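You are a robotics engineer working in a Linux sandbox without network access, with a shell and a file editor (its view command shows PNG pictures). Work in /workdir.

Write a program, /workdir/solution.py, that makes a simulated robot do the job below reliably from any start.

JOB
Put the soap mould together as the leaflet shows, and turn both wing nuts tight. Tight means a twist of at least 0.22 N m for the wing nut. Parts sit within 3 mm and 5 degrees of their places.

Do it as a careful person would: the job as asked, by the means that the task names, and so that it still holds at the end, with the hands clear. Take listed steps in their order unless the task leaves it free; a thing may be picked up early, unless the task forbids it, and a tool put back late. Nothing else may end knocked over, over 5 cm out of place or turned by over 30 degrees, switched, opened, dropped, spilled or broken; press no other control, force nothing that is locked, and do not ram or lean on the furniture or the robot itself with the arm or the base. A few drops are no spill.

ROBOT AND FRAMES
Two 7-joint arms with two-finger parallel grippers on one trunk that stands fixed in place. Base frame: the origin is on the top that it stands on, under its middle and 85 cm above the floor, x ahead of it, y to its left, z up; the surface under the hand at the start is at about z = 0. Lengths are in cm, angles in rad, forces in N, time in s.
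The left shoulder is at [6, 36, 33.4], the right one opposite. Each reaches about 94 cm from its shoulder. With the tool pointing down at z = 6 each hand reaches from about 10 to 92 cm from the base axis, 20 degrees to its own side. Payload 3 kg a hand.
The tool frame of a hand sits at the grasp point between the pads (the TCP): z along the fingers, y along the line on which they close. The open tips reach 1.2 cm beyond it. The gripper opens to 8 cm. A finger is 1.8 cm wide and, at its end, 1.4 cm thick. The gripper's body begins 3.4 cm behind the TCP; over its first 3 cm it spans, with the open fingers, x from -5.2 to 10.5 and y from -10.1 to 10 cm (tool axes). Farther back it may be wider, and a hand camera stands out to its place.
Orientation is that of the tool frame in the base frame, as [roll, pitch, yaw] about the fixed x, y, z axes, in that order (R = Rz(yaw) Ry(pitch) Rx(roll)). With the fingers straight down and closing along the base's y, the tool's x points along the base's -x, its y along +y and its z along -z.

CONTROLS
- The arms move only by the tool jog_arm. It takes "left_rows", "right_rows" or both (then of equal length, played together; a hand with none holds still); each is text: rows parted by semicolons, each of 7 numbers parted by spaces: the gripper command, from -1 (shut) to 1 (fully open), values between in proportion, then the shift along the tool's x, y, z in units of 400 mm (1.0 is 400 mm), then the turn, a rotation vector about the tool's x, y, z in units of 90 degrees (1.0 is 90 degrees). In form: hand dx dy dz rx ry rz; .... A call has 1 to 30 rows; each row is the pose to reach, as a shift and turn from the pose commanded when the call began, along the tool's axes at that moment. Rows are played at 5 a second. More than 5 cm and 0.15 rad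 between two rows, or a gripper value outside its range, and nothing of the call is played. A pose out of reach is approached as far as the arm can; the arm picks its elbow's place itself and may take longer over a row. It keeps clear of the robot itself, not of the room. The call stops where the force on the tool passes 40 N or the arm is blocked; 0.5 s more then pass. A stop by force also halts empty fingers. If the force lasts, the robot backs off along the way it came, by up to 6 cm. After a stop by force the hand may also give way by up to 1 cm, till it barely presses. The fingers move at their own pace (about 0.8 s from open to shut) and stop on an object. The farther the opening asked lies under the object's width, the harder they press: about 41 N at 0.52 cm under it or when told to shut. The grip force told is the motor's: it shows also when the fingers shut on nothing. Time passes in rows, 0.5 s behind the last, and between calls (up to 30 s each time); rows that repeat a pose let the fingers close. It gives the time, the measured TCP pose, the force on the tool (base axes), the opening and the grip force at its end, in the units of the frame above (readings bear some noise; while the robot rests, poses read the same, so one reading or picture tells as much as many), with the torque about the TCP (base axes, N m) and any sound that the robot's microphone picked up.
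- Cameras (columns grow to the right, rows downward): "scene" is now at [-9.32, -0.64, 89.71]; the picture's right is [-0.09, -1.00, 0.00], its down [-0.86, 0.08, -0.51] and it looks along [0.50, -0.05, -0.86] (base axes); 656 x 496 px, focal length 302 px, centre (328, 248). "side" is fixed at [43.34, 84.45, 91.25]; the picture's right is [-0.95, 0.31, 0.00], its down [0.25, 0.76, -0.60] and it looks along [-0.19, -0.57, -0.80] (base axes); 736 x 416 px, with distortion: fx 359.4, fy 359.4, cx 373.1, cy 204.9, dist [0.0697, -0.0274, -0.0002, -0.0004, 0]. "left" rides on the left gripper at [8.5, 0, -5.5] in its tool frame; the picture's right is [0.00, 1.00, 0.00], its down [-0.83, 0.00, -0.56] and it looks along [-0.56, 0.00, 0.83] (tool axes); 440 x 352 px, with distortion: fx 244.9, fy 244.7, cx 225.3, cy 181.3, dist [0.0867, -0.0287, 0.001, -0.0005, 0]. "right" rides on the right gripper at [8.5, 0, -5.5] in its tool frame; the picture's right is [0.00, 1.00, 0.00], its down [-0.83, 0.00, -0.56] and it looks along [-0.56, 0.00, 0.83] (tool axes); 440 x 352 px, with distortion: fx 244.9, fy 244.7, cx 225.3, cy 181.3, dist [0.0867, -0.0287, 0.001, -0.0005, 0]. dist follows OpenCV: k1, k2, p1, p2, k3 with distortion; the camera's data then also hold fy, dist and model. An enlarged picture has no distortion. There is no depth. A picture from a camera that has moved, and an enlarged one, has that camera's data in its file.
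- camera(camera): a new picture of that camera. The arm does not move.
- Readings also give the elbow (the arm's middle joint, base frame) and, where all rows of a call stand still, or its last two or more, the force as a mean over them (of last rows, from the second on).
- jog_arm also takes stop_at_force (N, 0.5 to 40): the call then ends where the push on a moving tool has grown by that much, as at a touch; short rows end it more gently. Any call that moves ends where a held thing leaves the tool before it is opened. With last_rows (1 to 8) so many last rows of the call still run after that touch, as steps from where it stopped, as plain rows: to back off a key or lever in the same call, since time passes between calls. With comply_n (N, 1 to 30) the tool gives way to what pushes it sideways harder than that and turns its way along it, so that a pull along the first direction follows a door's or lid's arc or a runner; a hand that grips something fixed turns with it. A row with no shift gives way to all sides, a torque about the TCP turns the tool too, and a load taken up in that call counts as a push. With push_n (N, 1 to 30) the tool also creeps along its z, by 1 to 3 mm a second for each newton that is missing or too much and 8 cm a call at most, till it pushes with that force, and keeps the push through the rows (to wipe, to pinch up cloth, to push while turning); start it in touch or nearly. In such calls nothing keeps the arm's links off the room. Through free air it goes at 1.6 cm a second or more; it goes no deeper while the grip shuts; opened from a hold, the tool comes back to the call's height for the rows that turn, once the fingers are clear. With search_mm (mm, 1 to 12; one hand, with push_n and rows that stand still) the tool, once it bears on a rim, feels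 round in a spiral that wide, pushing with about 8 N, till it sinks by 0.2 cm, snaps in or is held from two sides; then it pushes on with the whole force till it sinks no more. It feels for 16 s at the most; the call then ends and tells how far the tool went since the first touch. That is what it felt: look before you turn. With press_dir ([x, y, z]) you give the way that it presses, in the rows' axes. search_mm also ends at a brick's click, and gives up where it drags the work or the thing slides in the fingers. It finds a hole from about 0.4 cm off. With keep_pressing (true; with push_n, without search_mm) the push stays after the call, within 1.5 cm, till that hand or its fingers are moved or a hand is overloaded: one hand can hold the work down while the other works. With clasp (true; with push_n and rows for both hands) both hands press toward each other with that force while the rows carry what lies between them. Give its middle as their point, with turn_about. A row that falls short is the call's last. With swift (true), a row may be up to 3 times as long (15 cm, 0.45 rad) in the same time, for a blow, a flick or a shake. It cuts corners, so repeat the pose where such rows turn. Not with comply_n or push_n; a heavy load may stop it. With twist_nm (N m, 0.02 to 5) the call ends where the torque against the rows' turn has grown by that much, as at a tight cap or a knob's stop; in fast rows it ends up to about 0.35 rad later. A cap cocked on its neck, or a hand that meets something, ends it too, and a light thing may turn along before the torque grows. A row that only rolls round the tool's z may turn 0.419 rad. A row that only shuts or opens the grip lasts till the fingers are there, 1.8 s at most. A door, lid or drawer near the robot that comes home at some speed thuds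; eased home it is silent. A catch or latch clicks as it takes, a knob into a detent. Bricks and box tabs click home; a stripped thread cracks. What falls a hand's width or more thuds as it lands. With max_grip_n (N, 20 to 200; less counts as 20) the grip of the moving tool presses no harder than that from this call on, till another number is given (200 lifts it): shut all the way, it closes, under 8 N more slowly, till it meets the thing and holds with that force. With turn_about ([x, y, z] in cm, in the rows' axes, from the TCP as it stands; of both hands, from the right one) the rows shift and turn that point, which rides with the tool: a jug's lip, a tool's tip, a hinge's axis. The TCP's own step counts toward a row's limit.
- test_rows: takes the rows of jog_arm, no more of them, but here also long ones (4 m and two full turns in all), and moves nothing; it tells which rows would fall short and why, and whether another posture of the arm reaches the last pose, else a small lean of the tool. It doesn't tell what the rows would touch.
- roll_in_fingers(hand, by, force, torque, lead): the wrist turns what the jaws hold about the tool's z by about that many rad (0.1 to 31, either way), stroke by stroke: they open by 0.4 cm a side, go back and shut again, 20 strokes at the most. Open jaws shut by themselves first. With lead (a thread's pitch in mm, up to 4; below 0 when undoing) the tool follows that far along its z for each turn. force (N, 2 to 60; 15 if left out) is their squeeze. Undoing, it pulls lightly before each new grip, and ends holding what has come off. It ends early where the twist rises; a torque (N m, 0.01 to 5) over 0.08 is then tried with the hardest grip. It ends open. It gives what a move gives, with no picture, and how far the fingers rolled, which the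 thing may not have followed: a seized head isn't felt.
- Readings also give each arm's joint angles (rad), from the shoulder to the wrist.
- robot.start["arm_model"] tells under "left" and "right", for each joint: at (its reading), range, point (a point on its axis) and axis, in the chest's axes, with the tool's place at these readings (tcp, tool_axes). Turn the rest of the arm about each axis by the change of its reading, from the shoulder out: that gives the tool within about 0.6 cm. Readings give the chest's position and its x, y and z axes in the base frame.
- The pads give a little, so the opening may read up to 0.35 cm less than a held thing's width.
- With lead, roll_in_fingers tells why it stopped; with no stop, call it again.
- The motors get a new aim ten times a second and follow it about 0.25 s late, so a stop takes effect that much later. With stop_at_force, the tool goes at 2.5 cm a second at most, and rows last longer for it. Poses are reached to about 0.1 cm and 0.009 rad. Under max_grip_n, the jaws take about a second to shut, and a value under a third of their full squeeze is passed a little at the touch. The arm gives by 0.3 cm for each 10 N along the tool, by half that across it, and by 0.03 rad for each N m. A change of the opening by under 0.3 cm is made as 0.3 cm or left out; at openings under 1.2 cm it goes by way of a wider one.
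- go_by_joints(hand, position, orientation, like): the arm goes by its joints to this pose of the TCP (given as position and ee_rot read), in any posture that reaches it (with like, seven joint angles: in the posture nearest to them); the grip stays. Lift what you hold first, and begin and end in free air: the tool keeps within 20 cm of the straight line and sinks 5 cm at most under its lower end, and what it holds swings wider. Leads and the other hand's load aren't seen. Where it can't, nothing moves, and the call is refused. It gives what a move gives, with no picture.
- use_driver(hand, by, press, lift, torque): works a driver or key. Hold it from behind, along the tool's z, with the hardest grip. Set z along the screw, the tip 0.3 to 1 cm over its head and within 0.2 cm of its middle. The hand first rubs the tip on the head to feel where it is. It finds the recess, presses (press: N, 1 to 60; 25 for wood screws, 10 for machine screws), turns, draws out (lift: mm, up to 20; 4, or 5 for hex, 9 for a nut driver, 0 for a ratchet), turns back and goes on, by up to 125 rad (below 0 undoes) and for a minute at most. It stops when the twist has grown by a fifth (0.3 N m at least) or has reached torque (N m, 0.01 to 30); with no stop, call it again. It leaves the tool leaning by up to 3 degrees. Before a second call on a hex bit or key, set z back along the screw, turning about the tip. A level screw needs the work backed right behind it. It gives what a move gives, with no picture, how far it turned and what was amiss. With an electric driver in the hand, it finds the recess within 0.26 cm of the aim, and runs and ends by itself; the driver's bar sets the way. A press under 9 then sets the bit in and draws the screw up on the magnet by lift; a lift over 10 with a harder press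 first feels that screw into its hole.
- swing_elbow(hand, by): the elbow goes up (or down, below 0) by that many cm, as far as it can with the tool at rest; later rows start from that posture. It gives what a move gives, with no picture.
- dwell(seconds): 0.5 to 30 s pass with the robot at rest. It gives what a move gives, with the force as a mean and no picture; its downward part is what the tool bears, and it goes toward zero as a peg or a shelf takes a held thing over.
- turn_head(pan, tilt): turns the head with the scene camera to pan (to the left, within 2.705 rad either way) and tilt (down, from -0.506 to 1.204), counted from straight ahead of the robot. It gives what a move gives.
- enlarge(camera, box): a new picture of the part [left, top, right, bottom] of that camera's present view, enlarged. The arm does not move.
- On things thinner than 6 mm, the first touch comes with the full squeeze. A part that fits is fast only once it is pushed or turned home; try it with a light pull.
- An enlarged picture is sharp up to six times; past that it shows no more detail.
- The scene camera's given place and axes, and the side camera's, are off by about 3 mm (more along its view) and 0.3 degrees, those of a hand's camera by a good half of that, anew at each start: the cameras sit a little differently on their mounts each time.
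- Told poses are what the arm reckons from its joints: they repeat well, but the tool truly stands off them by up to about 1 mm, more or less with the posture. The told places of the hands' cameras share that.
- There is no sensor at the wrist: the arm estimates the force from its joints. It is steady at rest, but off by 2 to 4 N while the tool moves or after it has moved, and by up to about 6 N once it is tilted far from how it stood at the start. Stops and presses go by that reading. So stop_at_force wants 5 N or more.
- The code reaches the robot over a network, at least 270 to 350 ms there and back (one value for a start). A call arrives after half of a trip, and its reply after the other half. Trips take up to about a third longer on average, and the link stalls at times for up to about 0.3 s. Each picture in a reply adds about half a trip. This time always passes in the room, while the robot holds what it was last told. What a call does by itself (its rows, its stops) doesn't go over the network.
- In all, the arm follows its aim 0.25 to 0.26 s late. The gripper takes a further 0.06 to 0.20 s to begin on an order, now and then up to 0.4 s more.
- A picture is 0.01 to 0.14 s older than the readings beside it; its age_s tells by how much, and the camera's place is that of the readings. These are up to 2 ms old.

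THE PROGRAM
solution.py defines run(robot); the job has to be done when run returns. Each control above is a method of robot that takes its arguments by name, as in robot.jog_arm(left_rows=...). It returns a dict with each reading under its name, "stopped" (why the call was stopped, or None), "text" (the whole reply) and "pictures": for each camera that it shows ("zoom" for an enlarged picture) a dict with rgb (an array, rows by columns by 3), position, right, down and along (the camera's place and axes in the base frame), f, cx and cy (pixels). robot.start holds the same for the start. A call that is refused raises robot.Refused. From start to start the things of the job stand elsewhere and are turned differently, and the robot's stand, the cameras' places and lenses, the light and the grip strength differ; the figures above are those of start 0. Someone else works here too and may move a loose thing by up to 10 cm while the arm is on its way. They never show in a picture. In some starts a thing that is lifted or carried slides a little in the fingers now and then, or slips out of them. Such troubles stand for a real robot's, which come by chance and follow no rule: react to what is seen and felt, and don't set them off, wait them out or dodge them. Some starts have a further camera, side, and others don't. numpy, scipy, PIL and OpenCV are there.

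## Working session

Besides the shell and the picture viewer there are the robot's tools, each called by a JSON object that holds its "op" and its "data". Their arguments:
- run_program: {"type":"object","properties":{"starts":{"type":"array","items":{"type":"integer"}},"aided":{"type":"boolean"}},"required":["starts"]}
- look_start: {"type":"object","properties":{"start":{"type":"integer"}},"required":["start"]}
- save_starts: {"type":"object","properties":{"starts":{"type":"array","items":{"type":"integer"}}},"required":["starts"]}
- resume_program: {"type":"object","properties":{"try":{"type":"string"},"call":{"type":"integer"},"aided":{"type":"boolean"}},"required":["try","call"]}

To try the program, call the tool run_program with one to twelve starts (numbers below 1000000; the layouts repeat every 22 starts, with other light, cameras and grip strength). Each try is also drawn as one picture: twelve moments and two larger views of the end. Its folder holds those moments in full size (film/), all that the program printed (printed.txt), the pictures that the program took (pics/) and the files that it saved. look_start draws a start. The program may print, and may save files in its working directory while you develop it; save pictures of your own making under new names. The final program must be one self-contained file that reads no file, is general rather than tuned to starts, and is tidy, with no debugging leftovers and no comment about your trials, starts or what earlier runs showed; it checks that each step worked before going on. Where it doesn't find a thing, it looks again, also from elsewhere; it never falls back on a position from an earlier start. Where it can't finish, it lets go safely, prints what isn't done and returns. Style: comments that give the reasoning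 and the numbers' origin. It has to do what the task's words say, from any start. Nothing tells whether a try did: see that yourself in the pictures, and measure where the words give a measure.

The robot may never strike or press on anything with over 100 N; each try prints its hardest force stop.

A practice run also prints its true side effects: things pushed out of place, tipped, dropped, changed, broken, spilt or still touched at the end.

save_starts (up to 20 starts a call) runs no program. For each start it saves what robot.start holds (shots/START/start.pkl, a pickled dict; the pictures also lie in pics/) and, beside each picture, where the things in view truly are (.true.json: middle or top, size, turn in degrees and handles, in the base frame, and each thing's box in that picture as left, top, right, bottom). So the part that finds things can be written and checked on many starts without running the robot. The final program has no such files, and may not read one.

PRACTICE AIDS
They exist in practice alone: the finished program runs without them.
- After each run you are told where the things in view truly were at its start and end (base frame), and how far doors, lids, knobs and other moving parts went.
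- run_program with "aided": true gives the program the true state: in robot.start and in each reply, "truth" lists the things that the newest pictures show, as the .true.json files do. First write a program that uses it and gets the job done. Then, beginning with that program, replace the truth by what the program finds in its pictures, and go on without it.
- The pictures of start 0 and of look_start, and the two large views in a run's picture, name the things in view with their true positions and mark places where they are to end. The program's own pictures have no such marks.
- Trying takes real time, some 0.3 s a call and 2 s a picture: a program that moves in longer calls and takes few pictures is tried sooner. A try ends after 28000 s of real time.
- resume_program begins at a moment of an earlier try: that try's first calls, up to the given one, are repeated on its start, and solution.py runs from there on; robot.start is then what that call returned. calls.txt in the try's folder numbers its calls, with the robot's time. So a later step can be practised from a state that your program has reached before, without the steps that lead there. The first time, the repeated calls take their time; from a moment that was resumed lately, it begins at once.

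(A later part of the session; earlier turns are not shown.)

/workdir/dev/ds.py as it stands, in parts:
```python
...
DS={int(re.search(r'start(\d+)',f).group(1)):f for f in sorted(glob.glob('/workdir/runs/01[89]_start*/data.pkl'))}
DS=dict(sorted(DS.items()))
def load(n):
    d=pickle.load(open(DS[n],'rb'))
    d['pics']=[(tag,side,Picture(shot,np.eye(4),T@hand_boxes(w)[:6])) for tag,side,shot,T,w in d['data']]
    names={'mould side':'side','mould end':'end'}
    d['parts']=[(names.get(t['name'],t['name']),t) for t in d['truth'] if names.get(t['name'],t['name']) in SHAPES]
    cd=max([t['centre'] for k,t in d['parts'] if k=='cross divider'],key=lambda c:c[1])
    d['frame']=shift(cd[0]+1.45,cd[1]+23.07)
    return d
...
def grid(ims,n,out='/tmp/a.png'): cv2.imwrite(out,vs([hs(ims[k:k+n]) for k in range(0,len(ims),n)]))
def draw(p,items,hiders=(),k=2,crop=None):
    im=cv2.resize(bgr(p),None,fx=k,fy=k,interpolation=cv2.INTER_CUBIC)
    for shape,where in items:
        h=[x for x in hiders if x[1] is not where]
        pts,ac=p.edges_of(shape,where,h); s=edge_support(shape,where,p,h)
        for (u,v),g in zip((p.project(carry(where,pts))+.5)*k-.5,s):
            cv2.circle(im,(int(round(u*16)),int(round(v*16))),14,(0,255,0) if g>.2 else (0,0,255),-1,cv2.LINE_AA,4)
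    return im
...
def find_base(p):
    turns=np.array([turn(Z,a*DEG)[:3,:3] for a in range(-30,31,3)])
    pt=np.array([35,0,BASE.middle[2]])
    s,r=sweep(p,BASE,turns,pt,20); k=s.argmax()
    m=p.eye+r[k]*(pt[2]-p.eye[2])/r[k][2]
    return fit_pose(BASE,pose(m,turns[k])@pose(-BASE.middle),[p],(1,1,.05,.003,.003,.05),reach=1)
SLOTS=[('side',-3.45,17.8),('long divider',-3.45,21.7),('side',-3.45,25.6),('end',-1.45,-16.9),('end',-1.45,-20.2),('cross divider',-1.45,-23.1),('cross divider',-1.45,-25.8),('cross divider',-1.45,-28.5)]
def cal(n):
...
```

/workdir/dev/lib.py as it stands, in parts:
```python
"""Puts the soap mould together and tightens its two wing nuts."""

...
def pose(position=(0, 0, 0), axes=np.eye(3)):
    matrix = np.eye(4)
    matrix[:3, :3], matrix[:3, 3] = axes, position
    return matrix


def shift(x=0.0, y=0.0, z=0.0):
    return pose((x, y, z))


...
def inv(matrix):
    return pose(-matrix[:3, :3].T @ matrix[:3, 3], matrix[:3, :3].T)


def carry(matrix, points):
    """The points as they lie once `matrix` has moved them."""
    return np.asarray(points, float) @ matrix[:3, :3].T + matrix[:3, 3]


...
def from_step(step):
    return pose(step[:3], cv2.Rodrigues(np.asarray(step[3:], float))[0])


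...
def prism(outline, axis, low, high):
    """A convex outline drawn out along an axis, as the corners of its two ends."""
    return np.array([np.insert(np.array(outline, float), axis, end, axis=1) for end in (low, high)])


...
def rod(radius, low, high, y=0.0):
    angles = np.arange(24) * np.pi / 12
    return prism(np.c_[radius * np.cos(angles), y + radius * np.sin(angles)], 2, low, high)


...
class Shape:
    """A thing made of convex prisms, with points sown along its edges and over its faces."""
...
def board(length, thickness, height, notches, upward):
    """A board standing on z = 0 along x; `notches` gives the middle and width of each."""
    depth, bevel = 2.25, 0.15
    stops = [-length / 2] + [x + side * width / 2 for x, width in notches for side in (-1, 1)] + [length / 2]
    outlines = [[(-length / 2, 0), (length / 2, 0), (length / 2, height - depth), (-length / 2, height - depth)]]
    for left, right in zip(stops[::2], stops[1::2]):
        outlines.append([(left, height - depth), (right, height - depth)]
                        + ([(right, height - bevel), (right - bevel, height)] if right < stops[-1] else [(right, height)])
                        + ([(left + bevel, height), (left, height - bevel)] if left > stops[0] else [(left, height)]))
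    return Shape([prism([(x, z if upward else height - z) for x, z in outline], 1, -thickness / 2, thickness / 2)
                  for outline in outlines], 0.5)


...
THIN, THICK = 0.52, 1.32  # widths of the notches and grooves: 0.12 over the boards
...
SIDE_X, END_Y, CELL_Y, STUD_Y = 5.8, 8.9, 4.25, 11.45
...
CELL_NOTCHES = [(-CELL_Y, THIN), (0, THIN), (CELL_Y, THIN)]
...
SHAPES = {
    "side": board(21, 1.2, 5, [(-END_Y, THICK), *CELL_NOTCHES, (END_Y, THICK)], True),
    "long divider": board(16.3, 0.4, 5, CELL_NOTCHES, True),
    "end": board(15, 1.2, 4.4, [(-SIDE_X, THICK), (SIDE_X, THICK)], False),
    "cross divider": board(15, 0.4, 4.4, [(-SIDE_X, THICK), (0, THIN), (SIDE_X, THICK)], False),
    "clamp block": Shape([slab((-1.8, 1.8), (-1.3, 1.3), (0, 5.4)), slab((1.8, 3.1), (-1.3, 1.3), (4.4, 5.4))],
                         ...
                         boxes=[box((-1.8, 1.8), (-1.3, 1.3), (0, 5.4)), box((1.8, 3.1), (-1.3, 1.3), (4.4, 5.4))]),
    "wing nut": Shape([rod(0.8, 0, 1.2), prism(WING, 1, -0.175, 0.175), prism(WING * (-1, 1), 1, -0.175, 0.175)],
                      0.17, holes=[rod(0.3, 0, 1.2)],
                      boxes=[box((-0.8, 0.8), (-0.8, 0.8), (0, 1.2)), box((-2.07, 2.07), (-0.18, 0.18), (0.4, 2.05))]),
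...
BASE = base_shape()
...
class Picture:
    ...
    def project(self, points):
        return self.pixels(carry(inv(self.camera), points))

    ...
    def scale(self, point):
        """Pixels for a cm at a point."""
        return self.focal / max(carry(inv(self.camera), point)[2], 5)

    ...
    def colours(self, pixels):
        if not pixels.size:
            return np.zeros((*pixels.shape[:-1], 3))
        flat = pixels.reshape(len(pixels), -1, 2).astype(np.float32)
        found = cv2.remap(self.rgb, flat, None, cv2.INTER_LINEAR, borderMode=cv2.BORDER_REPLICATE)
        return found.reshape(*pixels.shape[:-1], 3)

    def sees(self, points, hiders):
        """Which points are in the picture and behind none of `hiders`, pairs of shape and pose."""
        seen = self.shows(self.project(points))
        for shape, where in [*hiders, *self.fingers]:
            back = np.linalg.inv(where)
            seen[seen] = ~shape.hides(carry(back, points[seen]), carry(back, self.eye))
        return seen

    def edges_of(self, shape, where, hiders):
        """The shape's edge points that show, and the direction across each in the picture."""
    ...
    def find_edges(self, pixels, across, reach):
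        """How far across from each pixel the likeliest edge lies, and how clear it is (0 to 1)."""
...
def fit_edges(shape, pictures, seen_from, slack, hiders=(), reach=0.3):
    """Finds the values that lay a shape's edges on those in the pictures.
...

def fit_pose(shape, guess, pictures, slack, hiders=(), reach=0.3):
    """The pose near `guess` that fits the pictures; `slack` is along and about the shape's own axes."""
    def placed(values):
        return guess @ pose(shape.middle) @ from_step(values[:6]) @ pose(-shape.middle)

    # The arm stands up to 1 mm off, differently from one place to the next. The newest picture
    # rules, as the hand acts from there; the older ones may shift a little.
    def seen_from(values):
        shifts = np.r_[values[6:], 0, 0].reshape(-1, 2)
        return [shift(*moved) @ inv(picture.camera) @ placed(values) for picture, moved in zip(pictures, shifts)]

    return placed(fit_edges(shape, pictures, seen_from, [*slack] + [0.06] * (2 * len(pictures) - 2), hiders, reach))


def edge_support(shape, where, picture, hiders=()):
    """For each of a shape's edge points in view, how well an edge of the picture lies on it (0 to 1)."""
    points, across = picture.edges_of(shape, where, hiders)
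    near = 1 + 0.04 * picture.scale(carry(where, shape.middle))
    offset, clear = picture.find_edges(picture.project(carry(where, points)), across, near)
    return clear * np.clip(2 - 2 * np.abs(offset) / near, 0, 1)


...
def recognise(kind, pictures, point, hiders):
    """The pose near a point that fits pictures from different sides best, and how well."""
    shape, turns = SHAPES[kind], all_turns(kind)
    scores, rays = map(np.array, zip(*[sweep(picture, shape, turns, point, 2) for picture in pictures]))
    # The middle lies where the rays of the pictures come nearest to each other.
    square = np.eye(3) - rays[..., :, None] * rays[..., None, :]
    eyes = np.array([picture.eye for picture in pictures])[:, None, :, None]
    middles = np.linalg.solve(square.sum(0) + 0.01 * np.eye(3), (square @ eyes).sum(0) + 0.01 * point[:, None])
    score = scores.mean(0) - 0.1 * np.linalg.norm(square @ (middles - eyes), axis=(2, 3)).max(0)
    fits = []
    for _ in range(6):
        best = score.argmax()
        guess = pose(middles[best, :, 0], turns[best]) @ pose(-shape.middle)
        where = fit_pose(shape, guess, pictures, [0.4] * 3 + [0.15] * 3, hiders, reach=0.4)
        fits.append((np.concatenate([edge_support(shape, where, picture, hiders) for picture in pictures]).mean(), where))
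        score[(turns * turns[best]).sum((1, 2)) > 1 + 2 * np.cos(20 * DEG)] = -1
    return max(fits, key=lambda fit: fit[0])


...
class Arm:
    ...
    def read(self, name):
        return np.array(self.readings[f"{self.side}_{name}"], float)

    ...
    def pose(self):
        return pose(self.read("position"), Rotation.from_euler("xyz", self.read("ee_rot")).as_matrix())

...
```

View /tmp/a.png

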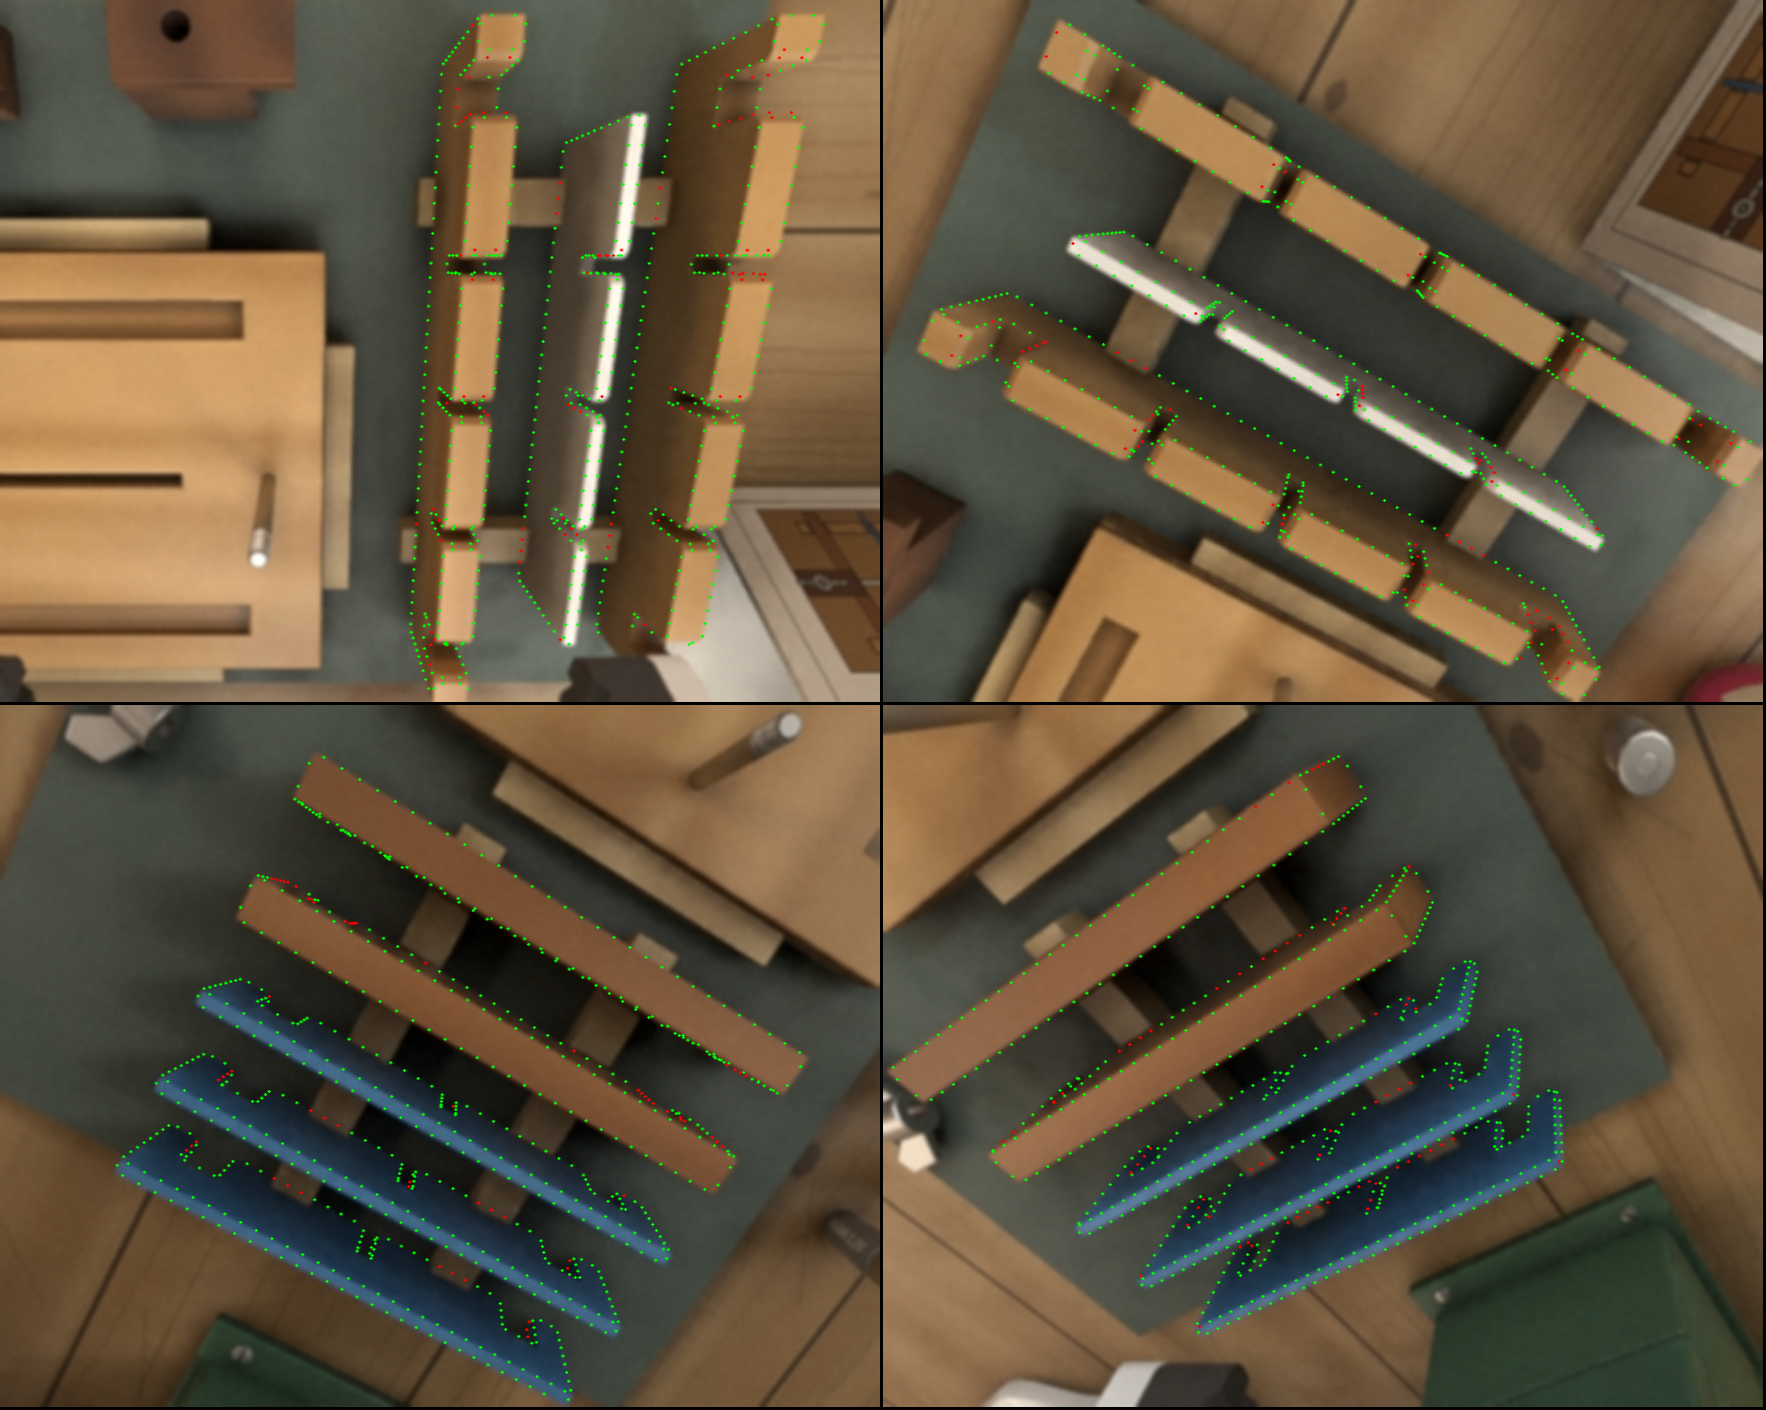

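```bash
cd /workdir && python - <<'E'
s=open('/workdir/dev/src/30_vision.py').read()
a=s.index('def fit_pose('); b=s.index('def edge_support(')
s=s[:a]+'''def fit_pose(shape, guess, pictures, slack, hiders=(), reach=0.3):
    """The pose near `guess` that fits the pictures, and how well they support it (0 to 1).

    `slack` is how far the guess may be off, along and about the shape's own axes.
    """
    def placed(values):
        return guess @ pose(shape.middle) @ from_step(values[:6]) @ pose(-shape.middle)

    # The arm stands up to 1 mm off, differently from one place to the next. The newest picture
    # rules, as the hand acts from there; the older ones may shift a little.
    def seen_from(values):
        shifts = np.r_[values[6:], 0, 0].reshape(-1, 2)
        return [shift(*moved) @ inv(picture.camera) @ placed(values) for picture, moved in zip(pictures, shifts)]

    values = fit_edges(shape, pictures, seen_from, [*slack] + [0.06] * (2 * len(pictures) - 2), hiders, reach)
    support = np.concatenate([edge_support(shape, picture.camera @ local, picture, hiders)
                              for picture, local in zip(pictures, seen_from(values))])
    return placed(values), support.sum() / max(len(support), 20)


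'''+s[b:]
open('/workdir/dev/src/30_vision.py','w').write(s.rstrip()+'\n\n\n')
s=open('/workdir/dev/src/35_search.py').read()
s=s.replace('''        where = fit_pose(shape, guess, pictures, [0.4] * 3 + [0.15] * 3, hiders, reach=0.4)
        fits.append((np.concatenate([edge_support(shape, where, picture, hiders) for picture in pictures]).mean(), where))
''','''        fits.append(fit_pose(shape, guess, pictures, [0.4] * 3 + [0.15] * 3, hiders, reach=0.4))
''').replace("return max(fits, key=lambda fit: fit[0])","return max(fits, key=lambda fit: fit[1])")
open('/workdir/dev/src/35_search.py','w').write(s)
s=open('/workdir/dev/ds.py').read()
s=s.replace("(1,1,.05,.003,.003,.05),reach=1)","(1,1,.05,.003,.003,.05),reach=1)[0]")
open('/workdir/dev/ds.py','w').write(s)
E
cat > /tmp/v4.py <<'E'
from ds import *
import lib
L=pickle.load(open('/workdir/dev/loose.pkl','rb'))
items=[]
for n in DS:
    d=load(n); groups={}
    for t,s,p in d['pics']:
        if t[0]=='part': groups.setdefault((t[1],tuple(t[2])),[]).append(p)
    for ((kind,m),ps),(k,w) in zip(groups.items(),L[n]):
        if kind=='wing nut':
            for p in ps:
                f,q=fit_pose(SHAPES[kind],w,[p],[.4]*3+[.1]*3); items.append([p,f,q])
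print(np.array([i[2] for i in items]))
items=[i for i in items if i[2]>.55][:30]
def make(v):
    W=np.array([(0.74,v[0]),(v[1],v[2]),(v[3],v[4]),(v[5],v[6]),(0.7,v[7])])
    return Shape([rod(v[8],0,v[9]),prism(W,1,-v[10],v[10]),prism(W*(-1,1),1,-v[10],v[10])],0.17,holes=[rod(v[11],0,v[9])])
def cost(v):
    sh=make(v); c=[]
    for p,f,q in items:
        f,_=fit_pose(sh,f,[p],[.2]*3+[.05]*3,reach=.12)
        pts,ac=p.edges_of(sh,f,()); sc=p.scale(f[:3,3]); off,cl=p.find_edges(p.project(carry(f,pts)),ac,0.1*sc)
        c.append((cl/(1+(off/sc/.025)**2)).mean())
    return np.mean(c)
v=np.array([.3,1.87,.7,2.07,1.85,1.45,2.05,1.2,.8,1.2,.175,.3]); best=cost(v); print(best)
for st in(.05,.025,.025,.012):
    for k in range(len(v)):
        if k==3: continue
        for sg in(1,-1):
            u=v.copy(); u[k]+=sg*st; c=cost(u)
            if c>best: best,v=c,u; break
    print(st,round(best,3),v.round(3).tolist())
sh=make(v)
grid([draw(p,[(sh,fit_pose(sh,f,[p],[.2]*3+[.05]*3,reach=.12)[0])],k=1) for p,f,q in items[::4]],4)
E
time dev/py /tmp/v4.py
```

```text
[0.62 0.69 0.68 0.61 0.65 0.68 0.72 0.6  0.72 0.7  0.7  0.5  0.73 0.77 0.78 0.71 0.69 0.71 0.67 0.64 0.67 0.62 0.65 0.79 0.62 0.67 0.72 0.7  0.7  0.79 0.73 0.63 0.66
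 0.74 0.67 0.66 0.66 0.71 0.78 0.71 0.71 0.73 0.7  0.71 0.7  0.68 0.76 0.69 0.65 0.66]
0.5387345557376171
0.05 0.576 [0.25, 1.87, 0.7, 2.07, 1.9, 1.4, 2.05, 1.2, 0.8, 1.2, 0.175, 0.35]
0.025 0.581 [0.25, 1.845, 0.7, 2.07, 1.9, 1.425, 2.05, 1.225, 0.8, 1.2, 0.175, 0.35]
0.025 0.59 [0.25, 1.87, 0.7, 2.07, 1.9, 1.425, 2.075, 1.225, 0.8, 1.2, 0.15, 0.35]
0.012 0.591 [0.25, 1.87, 0.7, 2.07, 1.9, 1.425, 2.075, 1.237, 0.788, 1.2, 0.15, 0.35]
real	0m33.090s
user	0m33.183s
sys	0m0.187s
```

View /tmp/a.png

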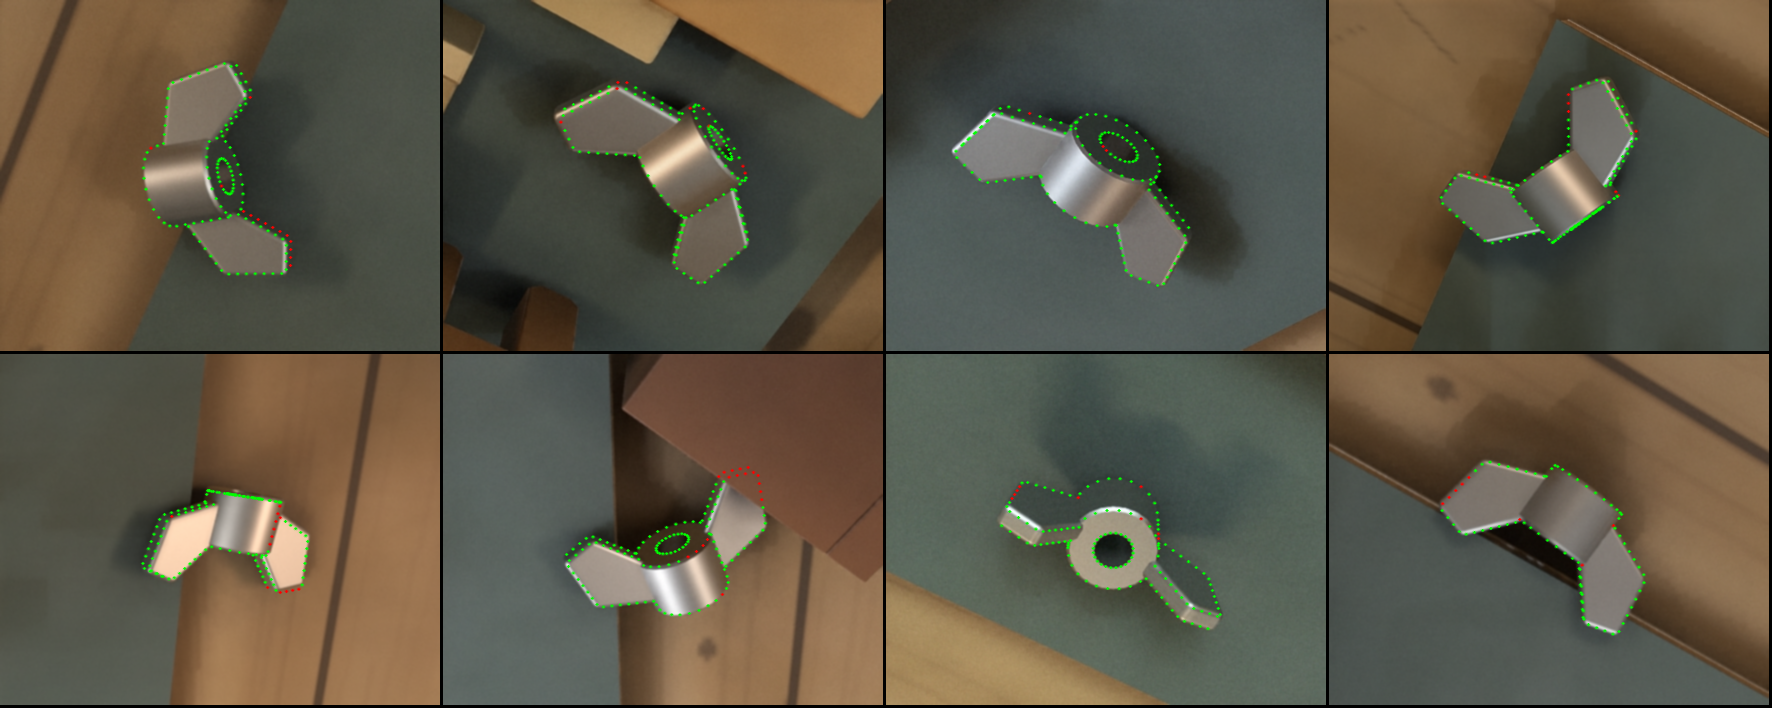

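```bash
cd /workdir && sed -i 's/^WING = .*/WING = np.array([(0.74, 0.25), (1.87, 0.7), (2.07, 1.9), (1.42, 2.07), (0.7, 1.23)])/; s/prism(WING, 1, -0.175, 0.175), prism(WING \* (-1, 1), 1, -0.175, 0.175)/prism(WING, 1, -0.16, 0.16), prism(WING * (-1, 1), 1, -0.16, 0.16)/; s/holes=\[rod(0.3, 0, 1.2)\]/holes=[rod(0.35, 0, 1.2)]/' dev/src/20_shapes.py
cat > /tmp/v5.py <<'E'
from ds import *
import lib,inspect
src=inspect.getsource(lib.board)
D={n:cal(n) for n in (0,1,2,3)}
for bev,dep in((.1,2.25),(.15,2.25),(.2,2.25),(.25,2.25),(.3,2.25),(.2,2.2),(.2,2.3)):
    ns=dict(vars(lib)); exec(src.replace('2.25, 0.15',f'{dep}, {bev}'),ns); b=ns['board']
    sh={'side':b(21,1.2,5,[(-END_Y,THICK),*CELL_NOTCHES,(END_Y,THICK)],True),'long divider':b(16.3,.4,5,CELL_NOTCHES,True)}
    c=[]
    for d in D.values():
        items=[(sh[k],d['frame']@shift(x,y,1.2)) for k,x,y in SLOTS[:3]]
        for side in('left','right'):
            for p in [p for t,s,p in d['pics'] if s==side and t=='rack'][:2]:
                for s_,w in items:
                    h=[x for x in items if x[1] is not w]
                    f,q=fit_pose(s_,w,[p],[.2]*3+[.02]*3,h,reach=.2)
                    pts,ac=p.edges_of(s_,f,h); sc=p.scale(f[:3,3]); off,cl=p.find_edges(p.project(carry(f,pts)),ac,0.15*sc)
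                    c.append((cl/(1+(off/sc/.03)**2)).mean())
    print(bev,dep,np.mean(c).round(3))
E
dev/py /tmp/v5.py
cat > /tmp/v6.py <<'E'
from ds import *
L=pickle.load(open('/workdir/dev/loose.pkl','rb'))
S={}
for n in DS:
    d=load(n); F=find_base(d['pics'][0][2]); p0=d['pics'][0][2]
    top=np.array([(x,y,2.7) for x in(-3,3,-7.2,7.2) for y in range(-10,11,2)])
    wood=np.median(p0.colours(p0.project(carry(F,top))),0)
    mat=np.median(p0.colours(p0.project(carry(F,np.array([(x,y,.9) for x in(-15,-13,-11) for y in range(-28,26,2)])))),0)
    print(n,wood,mat,mat/wood)
    items=[(k,F@shift(x,y,1.2)) for k,x,y in SLOTS if any(kk==k and np.linalg.norm(np.array(t['centre'][:2])-F[:2,3]-(x,y))<1 for kk,t in d['parts'])]
    items+=[(k,w) for k,w in L[n] if not(k=='end' and n in(1,13,18))]
    hid=[(SHAPES[k],w) for k,w in items]+[(BASE,F)]
    for t,s,p in d['pics']:
        if s!='left' or t not in('over','tile'): continue
        for k,w in items:
            sp=carry(w,SHAPES[k].spots); sp=sp[p.sees(sp,hid)]
            if len(sp): S.setdefault(k,[]).append(p.colours(p.project(sp))/wood)
        for k,sp in(('mat',[(x,y,.9) for x in(-15,-13,-11) for y in range(-28,26,2)]),('table',[(x,y,0) for x in(-24,-22,-20,-18) for y in range(-22,22,1)]),('base',top)):
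            sp=carry(F,np.array(sp)); sp=sp[p.sees(sp,hid)]
            if len(sp): S.setdefault(k,[]).append(p.colours(p.project(sp))/wood)
im=np.zeros((800,1400,3),np.uint8)
cols={'side':(0,255,255),'long divider':(255,255,255),'end':(0,128,255),'cross divider':(255,80,0),'clamp block':(0,0,255),'wing nut':(255,0,255),'mat':(0,160,0),'table':(100,120,140),'base':(150,255,150)}
for k in ('table','mat','base','side','long divider','cross divider','end','clamp block','wing nut'):
    c=np.log(np.concatenate(S[k])+.02); f=np.c_[c[:,0]-c[:,1],c[:,2]-c[:,1],c.mean(1)]
    print(k,len(f),np.percentile(f,[10,50,90],axis=0).T.round(2).tolist())
    for a,b,l in f[::max(1,len(f)//700)]:
        cv2.circle(im,(int(450+a*400),int(650-b*400)),1,cols[k],-1)
        cv2.circle(im,(int(1150+a*400),int(200-l*250)),1,cols[k],-1)
cv2.imwrite('/tmp/a.png',im)
E
dev/py /tmp/v6.py
```

```text
0.1 2.25 0.512
0.15 2.25 0.521
0.2 2.25 0.535
0.25 2.25 0.523
0.3 2.25 0.515
0.2 2.2 0.533
0.2 2.3 0.536
0 [197.33 150.68 101.25] [84.83 86.29 74.22] [0.43 0.57 0.73]
1 [181.52 140.65  92.69] [85.2  82.69 68.09] [0.47 0.59 0.73]
2 [162.69 130.2   96.65] [71.92 73.36 71.25] [0.44 0.56 0.74]
3 [182.12 146.88 103.79] [85.59 89.61 80.62] [0.47 0.61 0.78]
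5 [185.79 140.54  94.18] [81.47 82.37 71.74] [0.44 0.59 0.76]
6 [197.93 153.83 109.78] [88.39 92.69 85.92] [0.45 0.6  0.78]
7 [177.78 146.78 100.29] [78.74 85.3  74.85] [0.44 0.58 0.75]
9 [175.43 137.3   96.16] [76.49 76.95 70.19] [0.44 0.56 0.73]
12 [206.53 160.85 105.57] [90.8  90.72 76.1 ] [0.44 0.56 0.72]
13 [174.78 137.08  94.52] [75.43 76.41 69.42] [0.43 0.56 0.73]
15 [236.52 187.   133.19] [106.5  109.32 101.97] [0.45 0.58 0.77]
16 [209.89 170.94 122.14] [ 95.04 101.86  92.27] [0.45 0.6  0.76]
18 [181.47 147.86 106.01] [80.88 86.71 78.79] [0.45 0.59 0.74]
table 4711 [[-0.02, -0.0, 0.03], [-0.03, 0.0, 0.03], [-0.37, -0.19, -0.09]]
mat 2699 [[-0.33, -0.31, 0.02], [0.14, 0.26, 0.29], [-0.75, -0.51, -0.37]]
base 1458 [[-0.02, -0.0, 0.02], [-0.06, -0.01, 0.04], [-0.11, 0.0, 0.09]]
side 6768 [[0.0, 0.09, 0.17], [-0.33, -0.18, -0.02], [-1.0, -0.75, -0.06]]
long divider 2414 [[-0.21, -0.1, -0.07], [0.11, 0.17, 0.32], [-0.84, -0.43, 0.34]]
cross divider 6858 [[-0.75, -0.65, -0.44], [0.5, 0.63, 0.7], [-1.35, -0.98, -0.23]]
end 3190 [[-0.05, 0.09, 0.15], [-0.11, -0.03, 0.12], [-1.29, -0.84, -0.35]]
clamp block 2176 [[-0.22, 0.08, 0.15], [-0.03, 0.06, 0.23], [-1.12, -0.78, -0.55]]
wing nut 4095 [[-0.28, -0.19, -0.12], [0.21, 0.27, 0.32], [-0.8, -0.25, 0.12]]
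```

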